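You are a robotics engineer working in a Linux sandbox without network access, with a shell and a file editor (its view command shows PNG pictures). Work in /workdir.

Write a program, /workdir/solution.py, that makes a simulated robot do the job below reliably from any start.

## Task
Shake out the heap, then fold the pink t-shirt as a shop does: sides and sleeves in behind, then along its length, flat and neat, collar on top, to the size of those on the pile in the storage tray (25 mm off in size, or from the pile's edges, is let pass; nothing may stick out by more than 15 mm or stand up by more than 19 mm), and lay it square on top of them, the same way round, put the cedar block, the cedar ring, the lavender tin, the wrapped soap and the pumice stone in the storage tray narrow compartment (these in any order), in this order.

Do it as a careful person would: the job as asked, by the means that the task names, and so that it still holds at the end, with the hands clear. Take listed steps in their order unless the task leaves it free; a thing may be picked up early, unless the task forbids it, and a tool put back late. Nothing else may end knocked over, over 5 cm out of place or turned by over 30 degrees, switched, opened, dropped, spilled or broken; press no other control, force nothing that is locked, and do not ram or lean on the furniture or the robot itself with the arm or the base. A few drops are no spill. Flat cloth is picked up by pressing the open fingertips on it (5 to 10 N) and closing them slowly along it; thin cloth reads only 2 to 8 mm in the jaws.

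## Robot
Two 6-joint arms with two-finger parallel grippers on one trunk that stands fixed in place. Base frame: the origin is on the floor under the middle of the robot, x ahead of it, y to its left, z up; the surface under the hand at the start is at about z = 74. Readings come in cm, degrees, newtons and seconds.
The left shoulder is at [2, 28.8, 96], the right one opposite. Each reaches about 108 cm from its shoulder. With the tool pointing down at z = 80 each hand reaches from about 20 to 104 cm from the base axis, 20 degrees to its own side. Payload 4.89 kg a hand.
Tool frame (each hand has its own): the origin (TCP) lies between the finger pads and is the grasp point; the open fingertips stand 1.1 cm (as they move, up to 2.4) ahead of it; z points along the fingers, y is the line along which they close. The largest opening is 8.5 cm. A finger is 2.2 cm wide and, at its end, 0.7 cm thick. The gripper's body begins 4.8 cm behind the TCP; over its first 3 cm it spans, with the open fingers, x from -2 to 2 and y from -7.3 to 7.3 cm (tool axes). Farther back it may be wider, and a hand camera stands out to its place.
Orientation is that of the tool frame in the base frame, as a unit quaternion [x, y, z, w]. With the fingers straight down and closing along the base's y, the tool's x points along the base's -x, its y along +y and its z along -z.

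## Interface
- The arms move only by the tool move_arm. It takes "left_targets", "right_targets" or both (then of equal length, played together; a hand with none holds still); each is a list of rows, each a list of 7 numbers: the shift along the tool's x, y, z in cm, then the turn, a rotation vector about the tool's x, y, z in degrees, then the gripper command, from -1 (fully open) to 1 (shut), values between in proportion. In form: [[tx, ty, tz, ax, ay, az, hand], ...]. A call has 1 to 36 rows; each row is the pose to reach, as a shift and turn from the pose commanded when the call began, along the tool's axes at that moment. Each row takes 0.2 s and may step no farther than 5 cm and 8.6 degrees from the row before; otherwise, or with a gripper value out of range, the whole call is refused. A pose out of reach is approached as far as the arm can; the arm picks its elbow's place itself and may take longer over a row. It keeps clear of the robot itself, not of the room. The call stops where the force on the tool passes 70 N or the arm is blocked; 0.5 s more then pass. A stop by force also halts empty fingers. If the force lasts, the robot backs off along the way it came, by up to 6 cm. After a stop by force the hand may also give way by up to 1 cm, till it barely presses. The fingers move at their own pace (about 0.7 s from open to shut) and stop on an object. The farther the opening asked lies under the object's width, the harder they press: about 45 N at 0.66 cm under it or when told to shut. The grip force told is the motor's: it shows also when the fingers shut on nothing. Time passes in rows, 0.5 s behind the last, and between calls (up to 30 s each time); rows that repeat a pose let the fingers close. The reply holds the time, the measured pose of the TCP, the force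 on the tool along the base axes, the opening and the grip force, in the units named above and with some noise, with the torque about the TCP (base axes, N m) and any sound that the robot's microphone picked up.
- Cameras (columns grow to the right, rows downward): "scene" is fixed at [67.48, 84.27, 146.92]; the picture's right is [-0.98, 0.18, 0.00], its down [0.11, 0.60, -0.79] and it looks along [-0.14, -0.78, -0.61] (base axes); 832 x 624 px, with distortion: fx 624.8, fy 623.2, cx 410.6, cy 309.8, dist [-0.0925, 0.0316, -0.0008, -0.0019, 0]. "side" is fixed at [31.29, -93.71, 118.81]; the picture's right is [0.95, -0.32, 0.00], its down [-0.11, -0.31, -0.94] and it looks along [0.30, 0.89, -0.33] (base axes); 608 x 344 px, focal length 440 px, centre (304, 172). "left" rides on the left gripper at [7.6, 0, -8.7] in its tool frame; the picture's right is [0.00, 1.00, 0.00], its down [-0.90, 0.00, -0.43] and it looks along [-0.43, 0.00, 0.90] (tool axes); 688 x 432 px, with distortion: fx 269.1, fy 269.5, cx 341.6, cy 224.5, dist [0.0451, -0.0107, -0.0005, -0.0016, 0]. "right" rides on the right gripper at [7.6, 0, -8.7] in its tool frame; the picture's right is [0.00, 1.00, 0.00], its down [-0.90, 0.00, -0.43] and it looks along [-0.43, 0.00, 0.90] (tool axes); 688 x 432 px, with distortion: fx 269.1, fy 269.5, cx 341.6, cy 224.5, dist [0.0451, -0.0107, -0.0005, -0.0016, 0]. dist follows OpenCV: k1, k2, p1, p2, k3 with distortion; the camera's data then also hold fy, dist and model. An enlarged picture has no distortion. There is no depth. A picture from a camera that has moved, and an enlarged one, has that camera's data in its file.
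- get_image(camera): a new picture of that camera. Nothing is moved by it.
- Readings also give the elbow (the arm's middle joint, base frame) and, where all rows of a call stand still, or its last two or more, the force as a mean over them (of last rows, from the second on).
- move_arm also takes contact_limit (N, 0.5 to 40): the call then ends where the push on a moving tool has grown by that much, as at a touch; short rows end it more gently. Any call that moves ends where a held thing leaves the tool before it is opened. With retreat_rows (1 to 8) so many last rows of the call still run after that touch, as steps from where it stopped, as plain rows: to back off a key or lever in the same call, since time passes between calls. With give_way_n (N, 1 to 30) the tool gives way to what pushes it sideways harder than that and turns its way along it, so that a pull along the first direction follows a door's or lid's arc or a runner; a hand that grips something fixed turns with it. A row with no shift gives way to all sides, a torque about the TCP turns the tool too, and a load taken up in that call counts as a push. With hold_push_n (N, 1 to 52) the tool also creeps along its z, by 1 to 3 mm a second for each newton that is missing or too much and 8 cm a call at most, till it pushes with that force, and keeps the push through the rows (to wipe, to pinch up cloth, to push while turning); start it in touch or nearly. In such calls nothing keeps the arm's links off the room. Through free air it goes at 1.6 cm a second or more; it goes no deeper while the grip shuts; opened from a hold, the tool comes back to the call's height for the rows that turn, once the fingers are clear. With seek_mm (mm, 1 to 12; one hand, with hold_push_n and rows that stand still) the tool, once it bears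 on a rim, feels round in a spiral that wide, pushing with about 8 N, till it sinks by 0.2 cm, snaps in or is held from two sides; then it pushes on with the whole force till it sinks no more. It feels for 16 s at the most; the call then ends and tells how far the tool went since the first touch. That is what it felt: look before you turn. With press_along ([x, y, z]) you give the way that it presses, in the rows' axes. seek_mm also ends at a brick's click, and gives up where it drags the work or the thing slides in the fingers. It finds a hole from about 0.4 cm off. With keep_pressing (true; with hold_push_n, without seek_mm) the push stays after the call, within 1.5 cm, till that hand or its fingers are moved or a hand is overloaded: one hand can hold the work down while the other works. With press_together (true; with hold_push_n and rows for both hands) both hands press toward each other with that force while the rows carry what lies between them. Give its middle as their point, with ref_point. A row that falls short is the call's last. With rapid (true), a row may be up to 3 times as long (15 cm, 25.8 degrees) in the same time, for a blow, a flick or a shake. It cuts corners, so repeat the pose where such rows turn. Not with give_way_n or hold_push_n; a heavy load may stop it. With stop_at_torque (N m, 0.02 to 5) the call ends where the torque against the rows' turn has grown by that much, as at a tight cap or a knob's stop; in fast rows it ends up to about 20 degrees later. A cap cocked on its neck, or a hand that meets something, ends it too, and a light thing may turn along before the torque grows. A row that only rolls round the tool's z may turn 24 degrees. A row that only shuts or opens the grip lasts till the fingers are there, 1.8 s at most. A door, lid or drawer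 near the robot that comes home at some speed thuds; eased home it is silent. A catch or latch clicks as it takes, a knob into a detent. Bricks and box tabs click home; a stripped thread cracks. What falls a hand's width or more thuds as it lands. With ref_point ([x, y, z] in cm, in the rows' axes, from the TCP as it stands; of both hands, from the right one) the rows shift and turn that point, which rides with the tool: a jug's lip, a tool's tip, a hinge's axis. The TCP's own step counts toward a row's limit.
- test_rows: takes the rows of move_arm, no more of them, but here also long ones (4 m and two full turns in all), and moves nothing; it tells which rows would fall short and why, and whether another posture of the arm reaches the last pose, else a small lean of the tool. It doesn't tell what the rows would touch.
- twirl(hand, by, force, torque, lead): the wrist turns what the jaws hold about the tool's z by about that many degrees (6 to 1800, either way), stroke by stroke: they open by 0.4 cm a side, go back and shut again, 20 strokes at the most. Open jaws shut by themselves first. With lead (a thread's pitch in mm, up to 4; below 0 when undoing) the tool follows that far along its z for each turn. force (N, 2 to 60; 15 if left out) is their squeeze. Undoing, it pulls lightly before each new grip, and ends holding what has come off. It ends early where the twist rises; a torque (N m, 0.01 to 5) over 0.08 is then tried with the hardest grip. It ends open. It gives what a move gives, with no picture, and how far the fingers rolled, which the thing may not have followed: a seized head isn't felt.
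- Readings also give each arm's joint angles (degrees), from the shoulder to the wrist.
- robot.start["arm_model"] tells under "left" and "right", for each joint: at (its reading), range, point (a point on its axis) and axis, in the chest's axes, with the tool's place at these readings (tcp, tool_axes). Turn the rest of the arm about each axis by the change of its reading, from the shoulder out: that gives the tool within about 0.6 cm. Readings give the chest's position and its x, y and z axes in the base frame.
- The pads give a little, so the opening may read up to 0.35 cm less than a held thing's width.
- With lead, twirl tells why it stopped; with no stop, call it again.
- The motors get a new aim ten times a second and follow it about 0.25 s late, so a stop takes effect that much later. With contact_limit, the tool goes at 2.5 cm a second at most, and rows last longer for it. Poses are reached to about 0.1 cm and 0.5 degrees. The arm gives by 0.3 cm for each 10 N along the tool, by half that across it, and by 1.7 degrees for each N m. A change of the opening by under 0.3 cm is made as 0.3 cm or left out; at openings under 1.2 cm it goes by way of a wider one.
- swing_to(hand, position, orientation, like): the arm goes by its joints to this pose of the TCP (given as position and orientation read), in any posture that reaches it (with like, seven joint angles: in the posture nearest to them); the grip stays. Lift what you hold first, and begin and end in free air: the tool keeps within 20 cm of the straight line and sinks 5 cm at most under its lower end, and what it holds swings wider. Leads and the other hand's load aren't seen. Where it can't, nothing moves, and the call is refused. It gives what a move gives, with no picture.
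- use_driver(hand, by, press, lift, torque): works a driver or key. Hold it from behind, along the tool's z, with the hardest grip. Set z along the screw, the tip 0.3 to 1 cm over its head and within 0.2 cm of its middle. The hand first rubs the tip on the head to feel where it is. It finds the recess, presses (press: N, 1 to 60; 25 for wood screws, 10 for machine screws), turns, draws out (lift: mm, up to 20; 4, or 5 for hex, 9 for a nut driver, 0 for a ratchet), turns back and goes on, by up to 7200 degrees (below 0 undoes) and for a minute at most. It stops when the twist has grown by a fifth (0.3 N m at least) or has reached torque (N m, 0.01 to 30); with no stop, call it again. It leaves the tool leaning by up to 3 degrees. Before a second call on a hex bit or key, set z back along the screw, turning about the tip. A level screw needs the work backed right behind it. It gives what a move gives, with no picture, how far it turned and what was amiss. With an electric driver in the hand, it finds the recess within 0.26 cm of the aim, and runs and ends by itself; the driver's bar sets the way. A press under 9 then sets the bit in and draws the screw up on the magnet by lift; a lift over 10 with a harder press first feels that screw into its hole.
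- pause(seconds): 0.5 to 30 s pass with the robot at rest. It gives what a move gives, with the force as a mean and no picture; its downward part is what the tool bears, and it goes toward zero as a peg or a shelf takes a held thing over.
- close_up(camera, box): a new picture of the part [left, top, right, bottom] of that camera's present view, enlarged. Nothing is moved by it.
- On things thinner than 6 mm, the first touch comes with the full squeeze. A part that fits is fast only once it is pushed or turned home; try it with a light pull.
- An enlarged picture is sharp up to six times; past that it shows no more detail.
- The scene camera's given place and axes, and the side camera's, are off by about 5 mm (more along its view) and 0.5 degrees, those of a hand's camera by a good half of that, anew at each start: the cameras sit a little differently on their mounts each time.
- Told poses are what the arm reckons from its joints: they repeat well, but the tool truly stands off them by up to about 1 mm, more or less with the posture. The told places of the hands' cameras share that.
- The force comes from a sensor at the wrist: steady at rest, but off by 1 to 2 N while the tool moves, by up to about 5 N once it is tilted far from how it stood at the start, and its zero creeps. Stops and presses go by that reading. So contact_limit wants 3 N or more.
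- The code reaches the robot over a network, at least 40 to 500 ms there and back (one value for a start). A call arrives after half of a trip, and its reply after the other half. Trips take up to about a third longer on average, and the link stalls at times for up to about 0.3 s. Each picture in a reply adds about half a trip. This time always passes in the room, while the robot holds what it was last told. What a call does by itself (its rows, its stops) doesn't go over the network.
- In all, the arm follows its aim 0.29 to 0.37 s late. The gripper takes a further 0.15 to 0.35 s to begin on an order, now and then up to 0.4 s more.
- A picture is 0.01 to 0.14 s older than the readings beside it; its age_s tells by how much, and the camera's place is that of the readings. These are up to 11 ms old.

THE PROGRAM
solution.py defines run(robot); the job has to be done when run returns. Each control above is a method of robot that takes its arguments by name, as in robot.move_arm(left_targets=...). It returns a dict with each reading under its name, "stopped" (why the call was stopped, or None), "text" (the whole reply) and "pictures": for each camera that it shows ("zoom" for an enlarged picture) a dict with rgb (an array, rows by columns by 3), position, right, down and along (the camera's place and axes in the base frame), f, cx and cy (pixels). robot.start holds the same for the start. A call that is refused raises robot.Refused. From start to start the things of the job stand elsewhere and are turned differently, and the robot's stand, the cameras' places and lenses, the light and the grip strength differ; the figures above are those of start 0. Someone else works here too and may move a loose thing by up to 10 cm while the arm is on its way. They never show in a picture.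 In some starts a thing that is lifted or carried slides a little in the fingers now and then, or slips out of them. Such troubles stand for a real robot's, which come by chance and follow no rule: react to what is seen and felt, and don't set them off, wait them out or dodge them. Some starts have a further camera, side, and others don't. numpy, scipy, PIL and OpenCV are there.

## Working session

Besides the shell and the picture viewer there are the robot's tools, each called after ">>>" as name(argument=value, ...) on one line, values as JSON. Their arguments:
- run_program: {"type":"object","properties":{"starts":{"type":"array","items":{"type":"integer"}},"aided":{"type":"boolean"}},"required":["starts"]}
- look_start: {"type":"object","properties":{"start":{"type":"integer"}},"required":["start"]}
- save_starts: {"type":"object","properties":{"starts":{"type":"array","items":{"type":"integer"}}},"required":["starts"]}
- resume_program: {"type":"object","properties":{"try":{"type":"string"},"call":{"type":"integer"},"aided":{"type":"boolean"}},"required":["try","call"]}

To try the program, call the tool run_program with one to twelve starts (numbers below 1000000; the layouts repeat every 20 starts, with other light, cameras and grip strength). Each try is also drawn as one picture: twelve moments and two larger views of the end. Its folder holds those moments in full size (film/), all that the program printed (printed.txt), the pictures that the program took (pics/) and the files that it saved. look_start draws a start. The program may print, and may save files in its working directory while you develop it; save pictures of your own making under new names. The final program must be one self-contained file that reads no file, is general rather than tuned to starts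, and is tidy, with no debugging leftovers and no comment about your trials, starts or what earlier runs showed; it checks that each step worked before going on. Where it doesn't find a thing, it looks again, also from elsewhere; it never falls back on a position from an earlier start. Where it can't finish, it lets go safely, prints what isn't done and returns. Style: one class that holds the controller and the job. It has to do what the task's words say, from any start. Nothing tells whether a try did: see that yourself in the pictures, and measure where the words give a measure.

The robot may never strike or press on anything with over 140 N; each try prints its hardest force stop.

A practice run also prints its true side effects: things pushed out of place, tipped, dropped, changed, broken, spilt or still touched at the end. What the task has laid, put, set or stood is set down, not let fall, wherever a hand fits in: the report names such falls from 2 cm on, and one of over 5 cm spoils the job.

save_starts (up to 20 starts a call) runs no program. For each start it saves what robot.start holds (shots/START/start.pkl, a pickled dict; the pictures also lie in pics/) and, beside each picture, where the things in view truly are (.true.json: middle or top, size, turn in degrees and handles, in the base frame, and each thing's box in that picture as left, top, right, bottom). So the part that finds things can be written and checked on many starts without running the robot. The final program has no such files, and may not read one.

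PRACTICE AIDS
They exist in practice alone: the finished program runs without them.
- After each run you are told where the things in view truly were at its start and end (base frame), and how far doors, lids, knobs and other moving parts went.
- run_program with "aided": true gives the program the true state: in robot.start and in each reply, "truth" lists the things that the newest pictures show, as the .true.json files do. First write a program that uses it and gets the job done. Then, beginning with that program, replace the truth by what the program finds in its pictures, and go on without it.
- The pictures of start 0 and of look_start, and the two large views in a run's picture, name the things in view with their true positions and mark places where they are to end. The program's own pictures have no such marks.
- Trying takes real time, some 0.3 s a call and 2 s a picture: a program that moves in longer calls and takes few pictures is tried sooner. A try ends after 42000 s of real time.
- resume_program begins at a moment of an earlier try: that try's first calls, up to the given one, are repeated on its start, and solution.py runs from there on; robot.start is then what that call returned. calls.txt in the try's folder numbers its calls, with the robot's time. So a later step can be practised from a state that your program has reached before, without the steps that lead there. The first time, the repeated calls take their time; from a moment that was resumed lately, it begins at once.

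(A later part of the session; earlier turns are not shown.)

```bash
cd /workdir; sed -n 1,480p dev/main.py
```

```text
"""Shake out a t-shirt, fold it, lay it on the pile, and put five small things in the tray.

Lengths are in cm and angles in degrees, in the base frame. A place on the table is x, y, yaw. A hand's
pose is x, y, z of its shut fingertips, its yaw, and how far its fingers lean toward x and toward y.
A step that does not work raises RuntimeError.
"""
import cv2
import numpy as np
from scipy.ndimage import binary_fill_holes, map_coordinates
from scipy.optimize import minimize
from scipy.spatial.transform import Rotation

SIDE = {"left": 1, "right": -1}
OTHER = {"left": "right", "right": "left"}
INWARD = {"left": -90.0, "right": 90.0}  # the yaw at which a hand's camera looks toward the other hand
OPEN, SHUT = 8.5, 0.0
FINGERTIP = 2.5  # from the TCP to the shut fingertips
CAMERA = np.array([7.6, 0.0, -8.7 - FINGERTIP])  # from the fingertips to the hand's camera, in tool axes
SWIFT, STEADY, GENTLE = 8.0, 4.4, 1.5  # cm a row
PATIENCE = 620.0  # seconds after which no new attempt at the shirt is begun

TABLE = 74.0
TUB_SIZE, TUB_RIM = (23.2, 29.0), TABLE + 9.0
TRAY_SIZE, TRAY_RIM, TRAY_FLOOR = (41.0, 43.0), TABLE + 3.0, TABLE + 0.5
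COMPARTMENT_SIZE, COMPARTMENT_OFFSET = (39.8, 7.8), 17.0
PILE_TOP = TABLE + 4.4
BOARD_TOP = TABLE + 0.8
THINGS = {  # look, length, width, height
    "cedar block": ("cedar", 6.0, 3.0, 2.2),
    "wrapped soap": ("cream", 6.2, 4.0, 2.2),
    "pumice stone": ("speckled", 6.0, 3.8, 2.8),
    "cedar ring": ("cedar", 4.3, 4.3, 1.8),
    "lavender tin": ("purple", 4.8, 4.8, 2.4),
}
RING_WALL = 1.4
LIKE, PLAIN = 0.55, 0.7  # the least scores at which a thing counts as seen, and as plainly seen
FINGER_ROOM = 1.9  # left between things in the compartment

# The flat shirt: from the middle of its hem toward the collar, and outward from its centre line.
HEM_CORNER, ARMPIT, SHOULDER, NAPE = (0.4, 23.5), (41.0, 23.8), (62.7, 21.0), (66.4, 0.0)
COLLAR = [NAPE, (66.7, 4.0), (68.0, 7.5), (66.4, 9.3)]
SLEEVE = [SHOULDER, (58.6, 28.4), (51.6, 36.0), (39.6, 28.8)]
SIDE_AND_HEM = [ARMPIT, HEM_CORNER, (0.0, 0.0), (0.0, -10.0)]
SHOULDER_DROP = 1.9  # from the collar's tips down to where the shoulders are held
LOOP = 1.1  # the length of cloth that a fold takes up by being round
TWO_LAYERS = 0.28  # the least opening of jaws that hold a pinch of both front and back


class ShirtJob:
    """The controller of the two arms, and the job that they do."""

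    def __init__(self, robot):
        self.robot = robot
        self.readings = robot.start
        self.opening = {hand: OPEN for hand in SIDE}
        self.holding = set()
        self.near = self.far = self.left_edge = None
        self.tray = self.pile = self.pile_size = None
        self.tub = self.tub_home = None
        self.undone = ["the t-shirt", *(f"the {name}" for name in THINGS)]

    # ---------------------------------------------------------------- geometry

    @staticmethod
    def heading(angle):
        return np.array([np.cos(np.radians(angle)), np.sin(np.radians(angle))])

    @staticmethod
    def bearing(vector):
        return float(np.degrees(np.arctan2(vector[1], vector[0])))

    @staticmethod
    def wrap(angle, period, around=0.0):
        return (angle - around + period / 2) % period - period / 2 + around

    def to_world(self, place, points):
        c, s = self.heading(place[2])
        return np.asarray(points, float) @ [[c, s], [-s, c]] + place[:2]

    def to_local(self, place, points):
        c, s = self.heading(place[2])
        return (np.asarray(points, float)[..., :2] - place[:2]) @ [[c, -s], [s, c]]

    @staticmethod
    def grid(xs, ys, cell=0.25):
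        return np.stack(np.meshgrid(np.arange(*xs, cell), np.arange(*ys, cell), indexing="ij"), -1)

    def within(self, place, size, points, margin=0.0):
        return (np.abs(self.to_local(place, points)) < np.divide(size, 2) + margin).all(-1)

    @property
    def tray_edge(self):
        corners = [(TRAY_SIZE[0] / 2 * end, TRAY_SIZE[1] / 2) for end in (1, -1)]
        return self.to_world(self.tray, corners)[:, 1].max()

    @property
    def size(self):
        """The length and width to fold to: those of the pile, whose rounded edges look a little smaller."""
        return self.pile_size + (1.3, 0.3)

    @property
    def middle(self):
        """The y of the middle of the free table between the tray and the left edge."""
        return (self.tray_edge + self.left_edge) / 2

    # ---------------------------------------------------------------- moving

    @staticmethod
    def axes(pose):
        """The tool's axes in a pose, as the columns of a matrix."""
        lean = Rotation.from_rotvec([pose[5], -pose[4], 0.0], degrees=True)
        return (lean * Rotation.from_euler("yz", [180.0, pose[3]], degrees=True)).as_matrix()

    def shortfall(self, hand, pose):
        """How far a pose lies beyond (above 0) or inside (below 0) the arm's easy reach, and the arm's heading."""
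        fingers = self.axes(pose)[:, 2]
        wrist = pose[:3] - fingers * (24.2 + FINGERTIP) - [6.0, 42.0 * SIDE[hand], 96.0]
        radius = max(np.hypot(*wrist[:2]), 13.5)
        angle = np.arctan2(wrist[1], wrist[0]) + SIDE[hand] * np.arcsin(13.4 / radius)
        ahead = np.array([np.cos(angle), np.sin(angle), 0.0])
        link = np.cross(fingers, [-ahead[1], ahead[0], 0.0])
        joint = wrist - 10.0 * link / max(np.linalg.norm(link), 1e-6)
        out = joint @ ahead
        return max(np.hypot(out, joint[2]) - 79.5, 0.0) + min(out - 16.0, 0.0), ahead[:2]

    def pose(self, hand, xy, z, yaw=None, lean=(0.0, 0.0), level=False):
        """Fingers down, or leaning by as much of lean as the arm allows, or leaning as it needs to get there.

        With level, that last lean keeps both fingertips at the same height."""
        for part in np.linspace(1, 0, 16):
            pose = np.array([xy[0], xy[1], z, INWARD[hand] if yaw is None else yaw, *(part * np.array(lean))])
            if self.shortfall(hand, pose)[0] >= 0:
                break
        while True:
            short, way = self.shortfall(hand, pose)
            if short == 0 or np.linalg.norm(pose[4:]) > (35 if level else 88):
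                return pose
            if level:
                way = self.heading(pose[3]) * np.copysign(1.0, way @ self.heading(pose[3]))
            further = np.array([*pose[:4], *(pose[4:] + 1.5 * np.sign(short) * way)])
            if abs(self.shortfall(hand, further)[0]) >= abs(short):
                return pose
            pose = further

    def now(self, hand):
        _, jaws, fingers = Rotation.from_quat(self.readings[hand + "_orientation"]).as_matrix().T
        lean = self.heading(self.bearing(fingers)) * np.degrees(np.arccos(np.clip(-fingers[2], -1, 1)))
        jaws = Rotation.from_rotvec([-lean[1], lean[0], 0.0], degrees=True).apply(jaws)
        yaw = self.wrap(self.bearing(jaws) - 90, 360, -20 * SIDE[hand])
        return np.array([*(self.readings[hand + "_position"] + FINGERTIP * fingers), yaw, *lean])

    @staticmethod
    def shifted(pose, shift):
        return pose + [*shift, 0.0, 0.0, 0.0]

    @staticmethod
    def drawn_in(opening):
        """How much less far the fingertips reach when they are held apart."""
        return 5.7 - np.sqrt(5.7 ** 2 - (opening / 2 - 0.54) ** 2)

    def raised(self, hand, by):
        now = self.now(hand)
        return self.pose(hand, now[:2], now[2] + by, now[3], now[4:])

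    def width(self, hand):
        return self.readings[hand + "_gripper_width"]

    def move(self, *legs, may_stop=False, **options):
        """Go through legs. Each gives poses by hand, and may give openings ("open"), "pace" and least "rows"."""
        hands = [h for h in SIDE if any(h in leg or h in leg.get("open", ()) for leg in legs)]
        tracks = {hand: [np.append(self.now(hand), self.opening[hand])] for hand in hands}
        for leg in legs:
            pace, count, goals = leg.get("pace", STEADY), leg.get("rows", 1), {}
            for hand, track in tracks.items():
                goals[hand] = np.append(leg.get(hand, track[-1][:6]), leg.get("open", {}).get(hand, track[-1][6]))
                change = goals[hand] - track[-1]
                turn = np.linalg.norm(change[3:6]) / np.clip(1.9 * pace, 6, 20)
                count = max(count, np.linalg.norm(change[:3]) / pace, turn)
            for hand, track in tracks.items():
                track.extend(np.linspace(track[-1], goals[hand], int(np.ceil(count)) + 1)[1:])
        return self.follow({hand: np.array(track[1:]) for hand, track in tracks.items()}, may_stop, options)

    def follow(self, tracks, may_stop, options):
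        """Send rows of poses and openings, a call at a time; tells whether the arms were stopped."""
        restarts = 0
        while total := len(next(iter(tracks.values()))):
            count = int(np.ceil(total / np.ceil(total / 36)))
            rows = {hand: track[:count] for hand, track in tracks.items()}
            stopped = self.send(rows, options)
            if any(self.width(hand) < 0.1 for hand in self.holding):
                raise RuntimeError("what the hand held has slipped out of its fingers")
            away = np.max([np.linalg.norm(rows[hand][:, :3] - self.now(hand)[:3], axis=1) for hand in rows], 0)
            if stopped:
                count = np.argmin(away + sum(np.abs(rows[hand][:, 6] - self.width(hand)) for hand in rows))
                self.opening.update({hand: rows[hand][count, 6] for hand in rows})
            if stopped and ("left the tool" in stopped or "broke the call off" in stopped) and restarts < 3:
                restarts += 1  # loose cloth has brushed the fingers, or the link has failed: go on from here
            elif stopped or (away[-1] > 4 and "hold_push_n" not in options):
                if may_stop:
                    return True
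                raise RuntimeError(f"the arm was stopped ({stopped or 'out of reach'})")
            tracks = {hand: track[count:] for hand, track in tracks.items()}
        return False

    def send(self, tracks, options):
        targets, rapid = {}, False
        for hand, track in tracks.items():
            poses = np.vstack([self.now(hand), track[:, :6]])
            axes = np.array([self.axes(pose) for pose in poses])
            tcps = poses[:, :3] - FINGERTIP * axes[:, :, 2]
            shifts, turns = (tcps - tcps[0]) @ axes[0], Rotation.from_matrix(axes[0].T @ axes)
            rapid |= np.linalg.norm(np.diff(shifts, axis=0), axis=1).max() > 4.95
            rapid |= np.degrees((turns[:-1].inv() * turns[1:]).magnitude()).max() > 8.5
            grips = np.clip(1 - 2 * track[:, 6] / OPEN, -1, 1)
            rows = np.column_stack([shifts[1:], turns[1:].as_rotvec(degrees=True), grips])
            targets[hand + "_targets"] = rows.tolist()
            self.opening[hand] = track[-1, 6]
        if rapid:
            options = dict(options, rapid=True)
        try:
            self.readings = self.robot.move_arm(**targets, **options)
        except self.robot.Refused as refusal:
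            self.readings = self.robot.pause(seconds=0.5)
            return str(refusal)
        return self.readings["stopped"]

    def travel(self, **poses):
        """Take empty hands through free air, opening them on the way."""
        self.move({**poses, "pace": SWIFT, "open": {hand: OPEN for hand in poses}}, {})

    def rest(self, hand):
        """A pose on the hand's own side, clear of the work."""
        return self.pose(hand, (48.0, self.middle + 45.0 * SIDE[hand]), TABLE + 42)

    # ---------------------------------------------------------------- seeing

    def camera_over(self, hand, xy, height, yaw=None, back=0.0):
        """The pose that puts the hand's camera over xy, or as near as it gets, the fingers leaning back."""
        yaw = INWARD[hand] if yaw is None else yaw
        view = np.array([xy[0], xy[1], TABLE + height, yaw, *(-back * self.heading(yaw))])
        for _ in range(30):
            pose = self.shifted(view, -self.axes(view) @ CAMERA)
            short, way = self.shortfall(hand, pose)
            if short == 0:
                break
            view += np.sign(short) * np.array([*(-0.5 * way), 0.0, 0.0, *way])
        return pose

    @staticmethod
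    def develop(picture):
        """Add each pixel's redness, blueness and brightness, with the colour cast taken out by the table's wood."""
        picture = {key: np.asarray(value) for key, value in picture.items() if value is not None}
        red, green, blue = cv2.split(np.log(cv2.GaussianBlur(picture["rgb"].astype("f4"), (0, 0), 0.8) + 3))
        redness, blueness = red - green, blue - green
        wood = (blueness < -0.17) & (redness - blueness > 0.34) & (redness > 0.06) & (redness < 0.5)
        if wood.mean() > 0.03:
            redness -= np.median(redness[wood]) - 0.24
            blueness -= 0.55 * (np.median(blueness[wood]) + 0.35)
        return dict(picture, tones=cv2.merge([redness, blueness, green]))

    def photo(self, hand):
        return dict(self.develop(self.robot.get_image(camera=hand)["pictures"][hand]), shut=hand in self.holding)

    @staticmethod
    def project(picture, points, z):
        """Pixels of points at height z, and which of them are in view and not behind the fingers."""
        rays = np.concatenate([points, np.broadcast_to(z, points.shape[:-1])[..., None]], -1) - picture["position"]
        depth = np.maximum(rays @ picture["along"], 1e-3)
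        x, y = np.clip(rays @ picture["right"] / depth, -2, 2), np.clip(rays @ picture["down"] / depth, -2, 2)
        clear = (y < 0.11) | (y < 0.1 + 0.4 * np.abs(x) if picture.get("shut") else (np.abs(x) < 0.31) & (y < 0.57))
        if "dist" in picture:
            k1, k2, p1, p2, k3 = picture["dist"]
            r = x * x + y * y
            scale = 1 + r * (k1 + r * (k2 + r * k3))
            x, y = (x * scale + 2 * p1 * x * y + p2 * (r + 2 * x * x),
                    y * scale + 2 * p2 * x * y + p1 * (r + 2 * y * y))
        u, v = picture["cx"] + picture["f"] * x, picture["cy"] + picture.get("fy", picture["f"]) * y
        rows, columns = picture["rgb"].shape[:2]
        return u.astype("f4"), v.astype("f4"), clear & (u >= 0) & (v >= 0) & (u <= columns - 1) & (v <= rows - 1)

    def tones(self, pictures, points, z):
        """The colours at a grid of points, each from the nearest camera that sees it; NaN where none does."""
        tones = np.full(points.shape[:2] + (3,), np.nan, "f4")
        nearest = np.full(points.shape[:2], np.inf)
        for picture in pictures:
            u, v, seen = self.project(picture, points, z)
            distance = np.linalg.norm(points - picture["position"][:2], axis=-1)
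            better = seen & (distance < nearest)
            tones[better] = cv2.remap(picture["tones"], u, v, cv2.INTER_LINEAR)[better]
            nearest[better] = distance[better]
        return tones

    @staticmethod
    def coloured(tones, colour):
        red, blue, light = np.moveaxis(tones, -1, 0)
        return {
            "wood": (blue < -0.17) & (red > 0.1) & (red < 0.45) & (light > 3.6),
            "pale": (np.abs(red - 0.03) < 0.14) & (blue > -0.17) & (blue < 0.1) & (light > 4.2),
            "pink": (red > 0.16) & (blue > -0.05) & (blue < 0.9 * red) & (red - 2 * blue < 0.7) & (light > 3.2),
            "pinkish": (blue > -0.11) & (blue < 0.3) & (light > 3.2) & ((red > 0.1) | (light > 5.42)),
            "slate": (np.abs(red) < 0.15) & (blue > 0.03) & (light < 4.8),
        }[colour]

    @staticmethod
    def likeness(tones, look, on_white):
        """How much each point looks like one of the small things, from 0 to 1; on white, colours look paler."""
        def ramp(value, none, full):
            return np.nan_to_num(np.clip((value - none) / (full - none), 0, 1))

        red, blue, light = np.moveaxis(tones, -1, 0)
        if look == "cedar":
            return ramp(red + 0.13 * on_white, 0.31, 0.42) * ramp(blue, -0.04, -0.12)
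        if look == "purple":
            lettered = ramp(blue + 0.15 * on_white, 0.28, 0.42) * ramp(red, 0.05, 0.15)
            return cv2.morphologyEx(lettered, cv2.MORPH_CLOSE, cv2.getStructuringElement(cv2.MORPH_ELLIPSE, (13, 13)))
        if look == "cream":
            brightest = np.percentile(np.nan_to_num(light), 99.5)
            yellowish = ramp(blue - 0.1 * ~on_white, -0.04, -0.12)
            return yellowish * ramp(red, 0.2, 0.13) * ramp(light - brightest, -0.55, -0.25)
        grain = np.sqrt(np.maximum(cv2.cornerMinEigenVal(np.nan_to_num(light, nan=4.5), 5), 0))
        return ramp(grain, 0.045, 0.095) * ramp(np.abs(red), 0.22, 0.12)

    @staticmethod
    def patches(mask, smooth=3, close=3):
        """The connected parts of a mask, largest first, without specks or holes."""
        mask = binary_fill_holes(cv2.morphologyEx(mask.astype("u1"), cv2.MORPH_CLOSE, np.ones((close, close), "u1")))
        round_brush = cv2.getStructuringElement(cv2.MORPH_ELLIPSE, (smooth, smooth))
        mask = cv2.morphologyEx(mask.astype("u1"), cv2.MORPH_OPEN, round_brush)
        _, labels, stats, _ = cv2.connectedComponentsWithStats(mask)
        return [labels == 1 + i for i in np.argsort(-stats[1:, cv2.CC_STAT_AREA])[:12]]

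    def box_around(self, points, around=0.0):
        """The place and size of the smallest rectangle round points, its yaw within 45 degrees of around."""
        centre, size, angle = cv2.minAreaRect(points.astype("f4"))
        yaw = self.wrap(angle, 90, around)
        return np.array([*centre, yaw]), np.array(size[::-1] if round((yaw - angle) / 90) % 2 else size)

    def long_edges(self, place, cloth):
        """Stations along a folded shirt, short of its ends, and at each its two edges across it."""
        local = self.to_local(place, cloth)
        stations = np.arange(local[:, 0].min() + 3, local[:, 0].max() - 7, 2.0)
        slices = [local[np.abs(local[:, 0] - station) < 0.5, 1] for station in stations]
        if len(stations) < 8 or min(map(len, slices)) == 0:
            raise RuntimeError("the folded shirt has lost its shape")
        return stations, {-1: np.array([s.min() for s in slices]), 1: np.array([s.max() for s in slices])}

    def measure_fold(self, guess, cloth):
        """The place of the middle of a folded shirt, its yaw as that of guess, and its length and width."""
        stations, edges = self.long_edges(guess, cloth)
        slope, offset = np.polyfit(stations, (edges[1] + edges[-1]) / 2, 1)
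        place = np.array([*self.to_world(guess, (0, offset)), guess[2] + np.degrees(np.arctan(slope))])
        along = self.to_local(place, cloth)[:, 0]
        place[:2] = self.to_world(place, ((along.min() + along.max()) / 2, 0))
        return place, np.array([np.ptp(along), np.median(edges[1] - edges[-1])])

    @staticmethod
    def outline(*lines):
        """Points on and beside lines that have the inside on their left, each with its distance outside."""
        marks = []
        for line in lines:
            for start, end in zip(np.array(line[:-1]), np.array(line[1:])):
                length = np.linalg.norm(end - start)
                outward = np.array([end[1] - start[1], start[0] - end[0]]) / length
                count = max(1, round(length / 2.5))
                for part in (np.arange(count) + 0.5) / count:
                    marks += [(*(start + (end - start) * part + outward * off), off) for off in (-1.0, 0.0, 1.0)]
        return np.array(marks)

    def fit(self, mask, points, outline, guess, shift, turn):
        """The place near guess where an outline lies best on the mask's edge, and each mark's miss there."""
        origin, cell = points[0, 0], points[1, 0, 0] - points[0, 0, 0]
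        outside, inside = (cv2.distanceTransform(m.astype("u1"), cv2.DIST_L2, 5) for m in (~mask, mask))
        distance = np.where(mask, 0.5 - inside, outside - 0.5) * cell

        def misses(place, offsets=0.0, order=1):
            cells = (self.to_world(place, outline[:, :2]) + offsets - origin) / cell
            return map_coordinates(distance, np.moveaxis(cells, -1, 0), order=order, mode="nearest") - outline[:, 2]

        steps = np.linspace(-shift, shift, 2 * int(np.ceil(shift / 1.5)) + 1)
        offsets = np.stack(np.meshgrid(steps, steps), -1).reshape(-1, 1, 2)
        trials = []
        for yaw in guess[2] + np.linspace(-turn, turn, 2 * int(np.ceil(turn / 4)) + 1):
            costs = np.minimum(np.abs(misses(np.array([*guess[:2], yaw]), offsets, 0)), 3.0).mean(1)
            trials.append((costs.min(), *(guess[:2] + offsets[costs.argmin(), 0]), yaw))
        start = np.array(min(trials)[1:])
        simplex = start + np.vstack([np.zeros(3), np.diag([1.0, 1.0, 2.0])])
        best = minimize(lambda place: np.minimum(np.abs(misses(place)), 1.5).mean(), start, method="Nelder-Mead",
                        options={"initial_simplex": simplex, "xatol": 0.03, "fatol": 1e-3}).x
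        return best, misses(best)

    @staticmethod
    def corners(size):
        return np.array([(-1, -1), (1, -1), (1, 1), (-1, 1), (-1, -1)]) * size / 2

    def relief(self, pictures, points, levels, window):
        """Heights from two pictures: at each point the level where they agree best, and how well they do."""
        def blur(image):
            return cv2.GaussianBlur(image.astype("f4"), (0, 0), window / 2)

        scores = []
        for z in levels:
            views = [self.tones([picture], points, z)[..., 2] for picture in pictures]
            both = np.isfinite(sum(views))
            seen = blur(both) + 1e-6
            first, second = (np.where(both, view - blur(np.where(both, view, 0)) / seen, 0) for view in views)
            scores.append(seen * blur(first * second) / np.sqrt(blur(first ** 2) * blur(second ** 2) + 1e-10))
        return np.asarray(levels)[np.argmax(scores, 0)], np.max(scores, 0)

    # ---------------------------------------------------------------- the table, the tray and the tub

    def survey(self):
        """Find the table's edges, the pile with its tray, and the tub."""
        points, pictures = self.grid((5, 125), (-100, 85), 0.5), []
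        for left, right, x in ((52, -42, 55), (32, -56, 55), (60, -28, 62)):
            self.travel(left=self.pose("left", (x, left), TABLE + 56), right=self.pose("right", (x, right), TABLE + 56))
            pictures += [self.photo(hand) for hand in SIDE]
            if len(pictures) > 2 and self.read_survey(pictures, points):
                break
        else:
            raise RuntimeError("the table and the pile in its tray are not found")
        top = self.find_pile()
        along = self.to_local(self.pile, top)[:, 0]
        if np.sum(along > along.max() - 2) > 2 * np.sum(along < along.min() + 2):
            raise RuntimeError("the pile's collar, its narrow end, faces the robot: the arms cannot lay a shirt so")

    def read_survey(self, pictures, points):
        tops = self.patches(self.coloured(self.tones(pictures, points, TABLE), "wood"), smooth=5, close=1)
        if not tops:
            return False
        top = points[tops[0]]
        self.near, self.far = np.percentile(top[top[:, 1] > 0, 0], [0.3, 99.7])
        self.left_edge = np.percentile(top[:, 1], 99.9)
        over_table = (points[..., 0] > self.near) & (points[..., 0] < self.far) & (points[..., 1] < self.left_edge)
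        for patch in self.patches(self.coloured(self.tones(pictures, points, PILE_TOP), "pink") & over_table):
            place, size = self.box_around(points[patch])
            if 800 < size.prod() < 1500 and patch.sum() * 0.25 > 0.83 * size.prod():
                self.pile = place
                break
        else:
            return False
        beside_tray = over_table & (points[..., 1] > self.pile[1] + 38)
        pale = self.patches(self.coloured(self.tones(pictures, points, TUB_RIM), "pale") & beside_tray, smooth=15)
        if pale and pale[0].sum() * 0.25 > 0.5 * np.prod(TUB_SIZE):
            self.tub = np.array([*points[pale[0]].mean(0), 90.0])
        return True

    def top_shirt(self, picture, points, z):
        """The mask of the uppermost shirt in the tray, without the pink shadows round it."""
        tones = self.tones([picture], points, z)
        inner = self.within(self.pile, (20, 16), points) & self.coloured(tones, "pink")
        if not inner.any():
            return None
        red, _, light = np.median(tones[inner], 0)
        same = (tones[..., 2] > light - 0.45) & self.coloured(tones, "pinkish")
        same &= (tones[..., 0] > 0.65 * red) | ((tones[..., 2] > light) & (tones[..., 0] > 0.35 * red))
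        same = cv2.morphologyEx(same.astype("u1"), cv2.MORPH_OPEN, cv2.getStructuringElement(cv2.MORPH_ELLIPSE, (7, 7)))
        return next((patch for patch in self.patches(same) if patch[inner].mean() > 0.8), None)

    def tray_views(self):
        """Pictures of the tray from above, from one height after another, each with a grid round the tray."""
        for height in (56, 62, 50):
            self.travel(right=self.camera_over("right", self.pile[:2] + [0, 2], height, back=9.5))
            points = self.grid(self.pile[0] + np.array([-36, 36]), self.pile[1] + np.array([-32, 40]), 0.2)
            yield self.photo("right"), points

    def read_tray(self, picture, points):
        tones = self.tones([picture], points, TRAY_RIM)
        guess = np.array([*self.to_world(self.pile, (0, 4.3)), self.pile[2]])
        not_wood = self.coloured(tones, "pale") | self.within(guess, TRAY_SIZE, points, -3.5)
        rim = self.outline(self.corners(TRAY_SIZE))
        tray, misses = self.fit(self.patches(not_wood, smooth=1)[0], points, rim, guess, 4, 4)
        found = np.mean(np.abs(misses) < 0.8) > 0.5 and abs(picture["position"][:2] - self.pile[:2]).max() < 6
        if found:
            self.tray = tray
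        return found

    def find_pile(self):
        """Measure the pile and its tray; gives the points of the pile's top."""
        for picture, points in self.tray_views():
            top = self.top_shirt(picture, points, PILE_TOP - 1)
```

```bash
cd /workdir; sed -n 480,930p dev/main.py
```

```text
            top = self.top_shirt(picture, points, PILE_TOP - 1)
            if top is not None:
                self.pile, self.pile_size = self.measure_fold(self.pile, points[top])
                if self.read_tray(picture, points):
                    return points[top]
        raise RuntimeError("the pile and its tray are not found")

    def find_tub(self):
        for height in (50, 58, 44):
            self.travel(left=self.camera_over("left", (min(self.tub[0] - 6, 70.0), self.tub[1]), height, 0.0, back=5))
            if self.read_tub(self.photo("left")):
                return
        raise RuntimeError("the clothes tub is not found")

    def read_tub(self, picture):
        """Fit the outline that the tub's rim and foot make together, where it stands out against the table."""
        eye = picture["position"]
        shrink = (eye[2] - TUB_RIM) / (eye[2] - TABLE)

        def on_table(spots, margin):
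            x, y = np.moveaxis(eye[:2] + (spots - eye[:2]) / shrink, -1, 0)
            seen = self.project(picture, spots, TUB_RIM)[2]
            return seen & (x < self.far - margin) & (y < self.left_edge - margin) & (y > self.tray_edge + 2 + margin)

        points = self.grid(self.tub[0] + np.array([-34, 34]), self.tub[1] + np.array([-34, 34]))
        pale = self.coloured(self.tones([picture], points, TUB_RIM), "pale") & on_table(points, -1.0)
        for patch in self.patches(pale, smooth=15, close=11)[:1]:
            fits = []
            for yaw in range(0, 180, 30):
                tub = np.array([*points[patch].mean(0), yaw])
                for shift, turn in ((6, 16), (1.5, 4)):
                    rim = self.to_world(tub, self.corners(TUB_SIZE))
                    both = self.to_local(tub, np.vstack([rim, eye[:2] + (rim - eye[:2]) * shrink]))
                    hull = cv2.convexHull(both.astype("f4"))[:, 0]
                    marks = self.outline([*hull, hull[0]])
                    marks = marks[on_table(self.to_world(tub, marks[:, :2]), 0.5)]
                    if len(marks) == 0:
                        return False
                    tub, misses = self.fit(patch, points, marks, tub, shift, turn)
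                fits.append((np.sum(np.abs(misses) < 0.7) - np.sum(np.abs(misses) > 0.7), *tub))
            self.tub = np.array(max(fits)[1:])
            return max(fits)[0] > 25
        return False

    def move_tub(self, goal):
        """Carry the tub to a place by the middle of a long side of its rim, just clear of the table."""
        rim = (TUB_SIZE[0] / 2 - 0.2, 0.0)
        for _ in range(4):
            self.find_tub()
            if np.linalg.norm(self.tub[:2] - goal[:2]) < 2.0 and abs(self.wrap(self.tub[2] - goal[2], 180)) < 6:
                return
            start = np.array([*self.tub[:2], self.wrap(self.tub[2], 180, 125)])
            end = np.array([*goal[:2], self.wrap(goal[2], 180, 125)])
            inner, outer = sorted((start, end), key=lambda place: place[0])
            round_heap = np.array([max(inner[0], outer[0] - 8), inner[1], outer[2]])

            def at(place, z):
                return self.pose("left", self.to_world(place, rim), z, place[2] - 90, level=True)

            grasp = TUB_RIM - 5.0
            self.move({"left": at(start, TUB_RIM + 6), "open": {"left": 5.0}, "pace": SWIFT},
                      {"left": at(start, TUB_RIM + 1)})
            try:
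                self.move({"left": at(start, grasp)}, contact_limit=12)
                self.move({"open": {"left": SHUT}})
                self.holding.add("left")
                self.move({"left": at(start, grasp + 2.5), "pace": 1.0},
                          *({"left": at(place, grasp + 2.5), "pace": 2.5} for place in (round_heap, end)),
                          {"left": at(end, grasp + 0.1), "pace": 0.6})
                self.tub = end
            except RuntimeError as trouble:
                print("moving the tub:", trouble)
            self.holding.clear()
            self.move({"open": {"left": 5.0}}, {"left": self.raised("left", 14), "pace": 3.0}, may_stop=True)
        raise RuntimeError("the clothes tub could not be moved")

    def clear_tub(self):
        """Stand the tub along the far edge of the table, out of the way of the shirt and its sleeves."""
        if self.tub is not None:
            self.find_tub()
            self.tub_home = self.tub.copy()
            self.move_tub(np.array([self.far - TUB_SIZE[0] / 2 - 0.5, self.middle - 14, 180.0]))

    def return_tub(self):
        """Stand the tub where it stood, unless the shirt lies there."""
        if self.tub_home is None:
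            return
        if "the t-shirt" in self.undone:
            mask, points, _ = self.view_cloth()
            if self.within(self.tub_home, TUB_SIZE, points[mask], 2.0).any():
                raise RuntimeError("the shirt lies where the clothes tub stood")
        self.travel(right=self.rest("right"))
        self.move_tub(self.tub_home)

    # ---------------------------------------------------------------- handling cloth

    def cloth_in(self, pictures, z=TABLE + 0.4):
        """The shirt's mask over the free table, and the grid that it lies on."""
        points = self.grid((self.near - 8, self.far), (self.tray_edge - 14, self.left_edge + 8))
        tones = self.tones(pictures, points, z)
        free = (points[..., 0] > self.near + 0.5) & (points[..., 1] < self.left_edge - 0.5)
        free &= ~self.within(self.tray, TRAY_SIZE, points, 2.0)
        if self.tub is not None:
            free &= ~self.within(self.tub, TUB_SIZE, points, 7.0)
        pink = self.coloured(tones, "pink") & ~self.within(self.pile, self.pile_size, points, 4.0)
        for patch in self.patches(pink | (self.coloured(tones, "pinkish") & free), smooth=5):
            if pink[patch].mean() > 0.3 and patch.sum() > 500:
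                return patch, points
        return None, points

    def view_cloth(self):
        """Look down on the free table with both hands; gives the shirt's mask, its grid and the pictures."""
        for x, height in ((self.near + 30, 54), (self.near + 22, 60), (self.near + 40, 50)):
            self.travel(**{hand: self.camera_over(hand, (x, self.middle + 27 * SIDE[hand]), height) for hand in SIDE})
            pictures = {hand: self.photo(hand) for hand in SIDE}
            mask, points = self.cloth_in(pictures.values())
            if mask is not None:
                return mask, points, pictures
        raise RuntimeError("the shirt is not found on the table")

    def has_room(self, points):
        """Which points lie where a hand can press on the table."""
        room = (points[..., 0] > self.near + 3) & (points[..., 1] < self.left_edge - 2)
        room &= ~self.within(self.tray, TRAY_SIZE, points, 4.0)
        return room if self.tub is None else room & ~self.within(self.tub, TUB_SIZE, points, 6.5)

    def inset(self, mask, points, spot, margin=2.2):
        """The point nearest to spot that lies well on the cloth, with room for a hand."""
        good = self.has_room(points) & (cv2.distanceTransform(mask.astype("u1"), cv2.DIST_L2, 5) * 0.25 > margin)
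        if not good.any():
            raise RuntimeError("there is no room to pinch the shirt")
        return points[good][np.linalg.norm(points[good] - spot, axis=1).argmin()]

    def touch(self, hand, xy, yaw, z=TABLE):
        return self.pose(hand, xy, z, yaw, level=True)

    def pinch(self, poses, opening, thickness=0.1, shut=None):
        """Press the open fingertips on the cloth and shut them along it, until each hand has this much of it.

        With shut, the hands go on to those poses while the fingers close; a wider grip then widens only that way."""
        def above(height, where=poses):
            return {hand: self.pose(hand, where[hand][:2], where[hand][2] + height, where[hand][3], where[hand][4:],
                                    level=True) for hand in hands}

        def gape(width):
            return {"open": dict.fromkeys(hands, width)}

        hands, shut = list(poses), shut or poses
        self.move({**above(11), **gape(opening), "pace": SWIFT}, above(2.5),
                  {**above(0.5 - self.drawn_in(opening)), "pace": 1.0})
        for wider in (max(opening, 7.0), max(opening, 8.0), None):
            self.move({"rows": 3}, {**above(0.6, shut), **gape(1.2 + thickness), "rows": 10}, hold_push_n=9)
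            self.move(gape(SHUT))
            self.holding |= {hand for hand in hands if self.width(hand) >= 0.1}
            hands = [hand for hand in hands if self.width(hand) < thickness]
            if not hands or not wider:
                break
            self.holding -= set(hands)
            again = {hand: poses[hand] + (shut[hand] - poses[hand]) * (wider - opening) / (opening - 1)
                     for hand in hands}
            self.move({**gape(3.0), **above(1.0, shut)}, {**above(3.5, shut), **gape(wider)},
                      {**above(3.0, again), "rows": 4}, {**above(0.5 - self.drawn_in(wider), again), "pace": 1.0})
        if not self.holding.issuperset(hands):
            raise RuntimeError("the fingers did not catch the cloth")

    def pinch_line(self, hem, shoulder):
        """Pinch both layers at a spot on the hem and one on a shoulder, across the line between them."""
        turn = self.bearing(shoulder - hem) - 90
        self.pinch({hand: self.touch(hand, spot, INWARD[hand] + turn)
                    for hand, spot in (("left", shoulder), ("right", hem))}, 6.0, TWO_LAYERS)

    def pinch_edge(self, at, opening, thickness, outside=0.7):
        """Hold the cloth down with one finger of each hand, and sweep its edge up against that with the other.

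        at(depth, lean) gives the poses so far inside the edge, leaning inward. Gives how deep the grip is."""
        tilt, depth = np.degrees(thickness / opening), opening - outside
        self.pinch(at(depth - opening / 2, 0.8 * tilt), opening, max(TWO_LAYERS, 0.62 * thickness),
                   at(depth - 0.5, 2 * tilt))
        return depth

    def release(self, hands, opening=4.0):
        """Open the fingers and draw them back off the cloth."""
        self.holding -= set(hands)
        back = {hand: self.shifted(self.now(hand), -5 * self.axes(self.now(hand))[:, 2]) for hand in hands}
        legs = [{hand: self.pose(hand, pose[:2], max(pose[2], least), pose[3], pose[4:] * (1, lean))
                 for hand, pose in back.items()} for least, lean in ((TABLE, 0.6), (TABLE + 18, 0.0))]
        self.move({"open": dict.fromkeys(hands, opening)}, {**legs[0], "pace": 2.5}, legs[1])

    def let_go(self):
        """After a trouble: set down what is still held, over the free table, and lift the hands."""
        held = [hand for hand in SIDE if self.opening[hand] == SHUT and self.width(hand) >= 0.1]
        self.holding.clear()
        legs = [{"open": {hand: max(self.opening[hand], 4.0) for hand in SIDE if hand not in held}},
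                {hand: self.raised(hand, max(0.0, TABLE + 25 - self.now(hand)[2])) for hand in SIDE}]
        for height in (60, 10) if held else ():
            spots = {hand: (self.near + 28, self.middle + 16 * SIDE[hand] * (len(held) - 1)) for hand in held}
            legs.append({hand: self.pose(hand, spots[hand], TABLE + height) if hand in held else self.rest(hand)
                         for hand in SIDE})
        self.move(*legs, may_stop=True)
        if held:
            self.move({"open": dict.fromkeys(held, OPEN)}, {hand: self.raised(hand, 15) for hand in held},
                      may_stop=True)

    def shake(self, poses):
        """Legs that shake what hangs from these poses."""
        low = {hand: self.shifted(pose, (0, 0, -9)) for hand, pose in poses.items()}
        return [{**pose, "pace": 10.0} for pose in (low, poses, low, poses)] + [{"rows": 2}]

    @staticmethod
    def tip_of(cloth, remoteness):
        """The spot to pinch just inside the most remote tip of the cloth, and the way that this tip points."""
        tip = cloth[remoteness > remoteness.max() - 0.4].mean(0)
        way = tip - cloth[np.linalg.norm(cloth - tip, axis=1) < 7].mean(0)
        way /= max(np.linalg.norm(way), 1e-6)
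        return tip - 2.5 * way, way

    # ---------------------------------------------------------------- shaking out

    def grab_heap(self, centre):
        """Take the top fold of the heap; gives the hand that has it."""
        hand = "right" if centre[1] < 28 else "left"
        pictures = []
        for side in (-4.5, 4.5):
            self.travel(**{hand: self.camera_over(hand, centre + [side, 3 * SIDE[hand]], 48, back=9.5),
                           OTHER[hand]: self.rest(OTHER[hand])})
            pictures.append(self.photo(hand))
        top, height = self.heap_top(pictures, centre)
        if height < TABLE + 5.5:
            self.pinch({hand: self.touch(hand, top, INWARD[hand], max(TABLE, height - 1.5))}, 6.0)
            return hand
        self.move({hand: self.pose(hand, top, height + 4), "open": {hand: 5.0}, "pace": SWIFT},
                  {hand: self.pose(hand, top, height - 4.5), "pace": 3.0}, {"open": {hand: SHUT}})
        self.holding.add(hand)
        return hand

    def grab_tip(self, mask, points):
        """Take the tip of a spread shirt that lies nearest to the robot; gives the hand that has it."""
        cloth = points[mask]
        spot, way = self.tip_of(cloth, np.linalg.norm(cloth - cloth.mean(0) - (30, 0), axis=1))
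        self.travel(right=self.rest("right"))
        self.pinch_tip("left", self.inset(mask, points, spot, 1.2), way)
        return "left"

    def pinch_tip(self, hand, spot, way):
        yaw = INWARD[hand] + np.clip(self.wrap(self.bearing(way) - INWARD[hand], 180), -65, 65)
        self.pinch({hand: self.touch(hand, spot, yaw)}, 6.0)

    def heap_top(self, pictures, centre):
        points = self.grid(centre[0] + np.array([-14, 14]), centre[1] + np.array([-14, 14]))
        heights, scores = self.relief(pictures, points, np.arange(TABLE, TABLE + 20, 0.5), 6)
        sure = (scores > 0.6) & ~self.within(self.pile, self.pile_size, points, 2.0)
        cloth = np.all([self.coloured(self.tones([picture], points, heights), "pinkish") for picture in pictures], 0)
        if self.tub is not None:
            cloth &= ~self.within(self.tub, TUB_SIZE, points, 2.0)
        heights = cv2.medianBlur((4 * (heights - TABLE) * (sure & cloth)).astype("u1"), 15) / 4
        merit = cv2.GaussianBlur(heights + 3.0 * cloth, (0, 0), 8)
        best = np.unravel_index(merit.argmax(), merit.shape)
        if not cloth[best]:
            raise RuntimeError("the top of the heap is not found")
        return points[best], TABLE + heights[best]

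    def take_lowest(self, hand, bunched=False):
        """Let the shirt hang from a hand, drag its lowest tip out on the table, and pinch that with the other.

        Bunched, as it comes out of the heap, it hangs shorter and is shaken first."""
        other = OTHER[hand]
        if hand == "left":
            start, way = np.array([max(self.near + 22, 44), self.tray_edge + 9]), self.heading(90)
        else:
            start = np.array([max(self.near + 9, 32), min(self.middle + 6, 26)])
            way = self.heading(self.bearing([self.near + 50, self.tray_edge - 8] - start))
        if other in self.holding:
            self.holding.remove(other)
            back = self.now(other)[:2] + 0.25 * (self.now(hand) - self.now(other))[:2]
            self.move({hand: self.raised(hand, 10), other: self.pose(other, back, TABLE + 28), "pace": 6.0},
                      {hand: self.raised(hand, 20), "open": {other: OPEN}, "rows": 3})
        for top, low, length in [(64, 15, 52), (50, 6, 50)] if bunched else [(78, 44, 63), (72, 24, 60)]:
            high, end = {hand: self.pose(hand, start, TABLE + top)}, start + length * way
            self.move({hand: self.raised(hand, 18), other: self.rest(other), "pace": SWIFT}, {**high, "pace": 7.0},
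                      *(self.shake(high) if bunched else [{"rows": 3}]))
            self.move({hand: self.pose(hand, start + 0.45 * length * way, TABLE + low + 7), "pace": 6.0},
                      {hand: self.pose(hand, end, TABLE + low), "pace": 5.0,
                       other: self.camera_over(other, end - 44 * way, 48, self.bearing(way))}, {})
            mask, points = self.cloth_in([self.photo(other)])
            cloth = points[mask] if mask is not None else np.empty((0, 2))
            cloth = cloth[(end - cloth) @ way > 16]
            if np.sum(self.has_room(cloth)) > 400:
                spot, way = self.tip_of(cloth, np.linalg.norm(cloth - end, axis=1))
                self.pinch_tip(other, self.inset(mask, points, spot, 1.2), way)
                return other
        raise RuntimeError("the shirt did not trail out on the table")

    def apart(self, x, span, height, lean=0.0, y=None, yaws=INWARD):
        """Poses this far apart along y, by default such that the shirt just clears the tray."""
        y = max(self.middle - 1, self.tray_edge + 35.8) if y is None else y
        return {hand: self.pose(hand, (x, y + span / 2 * SIDE[hand]), TABLE + height, yaws[hand], (lean, 0.0))
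                for hand in SIDE}

    def stretch(self, most):
        """Draw the hands apart until the cloth between them is taut; gives how far apart to carry it."""
        self.move({**{hand: self.shifted(self.now(hand), (0, most / 2 * SIDE[hand], 0)) for hand in SIDE},
                   "pace": 0.5}, contact_limit=3.5, may_stop=True)
        return self.now("left")[1] - self.now("right")[1] - 1.0

    def lay_diagonal(self):
        """Hold the shirt out between a hem corner and the opposite sleeve, and lay it down away from the robot."""
        start, end = max(self.near - 1, 21), max(self.near + 52, 72)
        self.move({hand: self.raised(hand, 8) for hand in SIDE}, {**self.apart(start + 12, 60, 52), "pace": 6.0})
        span = min(self.stretch(16), self.left_edge - self.tray_edge - 7)

        def at(x, height):
            return self.apart(x, span, height, y=self.middle + 1)

        self.move(at(start + 12, 58), *self.shake(at(start + 12, 58)), at(start, 48), at(start + 3, 40),
                  at(end - 6, 6), {**at(end, 1.5), "pace": 3.0})
        self.release(SIDE)

    def shake_by_shoulders(self, spots):
        """Shake the shirt by its shoulders and lay its hem down; then the right hand takes the far hem corner."""
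        across = spots["left"] - spots["right"]
        half, slant = np.linalg.norm(across) / 2 + 0.3, 25.0
        start = np.array([*(spots["right"] + across / 2), self.wrap(self.bearing(across), 360, 90)])
        end = np.array([self.near + 26.0, self.tray_edge + 10.0, slant])
        yaws = {"left": min(start[2] - 10, 105), "right": np.clip(start[2] + 10, 110, 155)}
        leans = {"left": np.interp(spots["left"][0], (55, 80), (0, 16)),  # keep the right wrist off the left arm
                 "right": np.interp(spots["right"][1], (10, 35), (0, 20))}

        def at(centre, height, ahead=0.0):
            centre, z = centre + [*ahead * self.heading(slant + 77), 0], TABLE + height
            left, right = self.to_world(centre, [(half, 0), (-half, 0)])
            return {"left": self.pose("left", left, z, min(centre[2], 105), (np.interp(left[0], (62, 80), (0, 20)), 0)),
                    "right": self.pose("right", right, z, yaws["right"] + centre[2] - start[2], (-9, 17))}

        self.pinch({hand: self.pose(hand, spots[hand], TABLE, yaw, leans[hand] * self.heading(yaw), level=True)
                    for hand, yaw in yaws.items()}, 5.2)
        self.move({**{hand: self.raised(hand, 16) for hand in SIDE}, "pace": 5.0},
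                  *({**at(start + (end - start) * part, 16 + 60 * np.sqrt(part)), "pace": SWIFT}
                    for part in np.linspace(0.1, 1, 10)), *self.shake(at(end, 76)), {"rows": 2})
        self.move(at(end, 63, 3), at(end, 52, 15), at(end, 37, 31), {"rows": 1})
        self.holding.remove("right")
        corner = self.to_world(end, (HEM_CORNER[1], 3))
        clear = self.shifted(self.now("right"), (0, -10, 12))
        self.move({"open": {"right": OPEN}}, {"right": clear, "left": at(end, 30, 38)["left"]},
                  {"right": self.camera_over("right", corner - [4, 8], 48), "pace": SWIFT}, {})
        mask, points = self.cloth_in([self.photo("right")])
        if mask is None:
            raise RuntimeError("the hem is not found")
        spot, _ = self.tip_of(points[mask], points[mask] @ self.heading(slant - 45))
        if np.linalg.norm(spot - corner) > 18:
            raise RuntimeError("the hem did not hang free")
        spot = self.inset(mask, points, spot + self.heading(slant + 135))
        self.pinch({"right": self.touch("right", spot, slant + 90)}, 6.0, TWO_LAYERS)

    def lay_flat(self, left_yaw=INWARD["left"]):
        """Let the shirt hang from one side, held at hem and shoulder, and lay it down toward the robot."""
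        end, span = max(self.near + 5, 26), 50.0

        def at(x, height, slack=0.0):
            return self.apart(end + x, span - slack, height, yaws={**INWARD, "left": left_yaw})

        self.move({**{hand: self.raised(hand, 20) for hand in SIDE}, "pace": 6.0}, {**at(48, 68), "pace": 6.0},
                  {"rows": 2})
        span = self.stretch(15)
        self.move(at(48, 68, 4), *self.shake(at(48, 68, 4)), at(57, 64), {"rows": 2}, at(52, 47), at(29, 26),
                  at(6, 6), {**at(0, 1.5), "pace": 3.0})
        self.release(SIDE)

    @staticmethod
    def shoulder_line(across):
        return np.interp(across, (COLLAR[-1][1], SHOULDER[1]), (COLLAR[-1][0], SHOULDER[0]))

    def collar_to(self, across):
        """The outline from the nape to this far out on a shoulder, and the same leading in on the other side."""
        half = COLLAR + [(self.shoulder_line(across), across)]
        return half, [(along, -out) for along, out in half[:0:-1]]

    def fit_part(self, mask, points, line, side, anchor, guess, shift, turn):
        """Fit a part of the shirt's outline, mirrored where side is -1, whose point anchor lies near guess.

        Gives the place of the shirt as this part tells it (the middle of its hem), and the mean miss."""
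        line = (np.array(line) - anchor) * (1, side)
        place, misses = self.fit(mask, points, self.outline(line[::side]), np.array(guess), shift, turn)
        place[:2] = self.to_world(place, np.multiply(anchor, (-1, -side)))
        return place, np.minimum(np.abs(misses), 3).mean()

    def fit_collar(self, mask, points, nape, yaw, across=12.0):
        half, other_half = self.collar_to(across)
        return self.fit_part(mask, points, other_half + half, 1, NAPE, (*nape, yaw), 7.5, 16)

    def free_shoulders(self, mask, points):
        """If the shirt lies folded on its diagonal with both shoulders free: where each hand is to pinch one."""
        cloth, line = points[mask], self.collar_to(18.0)[1] + COLLAR + SLEEVE
        guess = (np.percentile(cloth[:, 0], 1), cloth[:, 1].mean(), 135.0)
        place, miss = self.fit_part(mask, points, line, 1, SHOULDER, guess, 18, 28)
        place, collar_miss = self.fit_collar(mask, points, self.to_world(place, NAPE), place[2], 16.0)
        local = self.to_local(place, cloth)
        sleeves = local[local[:, 0] > 46, 1]
        if miss > 1.1 or collar_miss > 0.4 or min(sleeves.max(initial=0), -sleeves.min(initial=0)) < 28:
            return None
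        spots = {hand: self.to_world(place, (self.shoulder_line(16.5) - 2.0, -16.5 * SIDE[hand])) for hand in SIDE}
        return {hand: self.inset(mask, points, spots[hand], 1.5) for hand in SIDE}

    def match_spread(self, mask, points):
        """Places of a shirt whose hem is toward the tray, as its whole far side and as its collar tell it, or None."""
        cloth, line = points[mask], self.collar_to(13.0)[1] + COLLAR + SLEEVE + SIDE_AND_HEM
        nape, area = cloth[cloth[:, 1] > cloth[:, 1].max() - 3].mean(0), mask.sum() / 16
        whole, miss = self.fit_part(mask, points, line, -1, NAPE, (*nape, 90.0), 9, 16)
        flat = miss < 0.85 and area > 2400
        collar, miss = self.fit_collar(mask, points, *((self.to_world(whole, NAPE), whole[2]) if flat else (nape, 92)))
        if flat:
            return whole, collar if miss < 0.3 else whole
        return None, collar if miss < np.interp(area, (2300, 2600), (0.25, 0.45), left=0.0) else None

    def far_line(self, mask, points, whole, collar, across):
        """The spots on the hem and on the shoulder at this distance from the centre line, on the far side."""
        def along(place):
            local = self.to_local(place, points[mask])
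            return local[np.abs(local[:, 1] + 13.0) < 0.5, 0]

        slope = self.shoulder_line(13.0) - self.shoulder_line(across)
        shoulder = self.to_world(collar, (along(collar).max(initial=NAPE[0] - 8) - slope - 2.6, -across))
        if whole is None:
            hem = self.tip_of(points[mask], points[mask] @ self.heading(collar[2] - 135))[0]
        else:
            hem = self.to_world(whole, (along(whole).min(initial=8) + 2.6, -across))
        return self.inset(mask, points, hem), self.inset(mask, points, shoulder)

    def neckband(self, picture, place, z, along, across):
        """How plainly both edges of the deep front neckband show, and where, near the nape of a shirt at place."""
        rings = self.grid((-1.2, 3.5), (-1.0, 5.4), 0.1)
        arcs = (rings[..., :1] + (7.7, 6.5)) * np.moveaxis(self.heading(180 + 10 * rings[..., 1]), 0, -1)
        scores = []
        for shift in self.grid(along, across, 0.4).reshape(-1, 2):
            light = self.tones([picture], self.to_world(place, arcs + shift + (NAPE[0] + 1.4, 0)), z)[..., 2]
            sectors = cv2.resize(np.nan_to_num(light), (4, len(light)), interpolation=cv2.INTER_AREA)
            dips = (sectors[:-14] + sectors[14:]) / 2 - sectors[7:-7]
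            scores.append((np.sort([*dips[3:8].max(0), *dips[25:31].max(0)])[1], *shift))
        return max(scores)

    def face_up(self, picture, *places):
        return max(self.neckband(picture, place, TABLE + 0.4, (-1.6, 1.7), (-1.6, 1.7))[0] for place in places) > 0.036

    def shake_out(self):
        """Bring the shirt to lie flat and face up, its hem toward the tray; gives the ends of its far fold line."""
        turns = 0
        while self.readings["clock"] < PATIENCE:
            mask, points, pictures = self.view_cloth()
            whole, collar = self.match_spread(mask, points)
            if whole is not None and self.face_up(pictures["left"], whole, collar):
                return self.far_line(mask, points, whole, collar, (self.size[1] + LOOP) / 2)
            side = None if collar is None else self.far_line(mask, points, whole, collar, 20.5)
```

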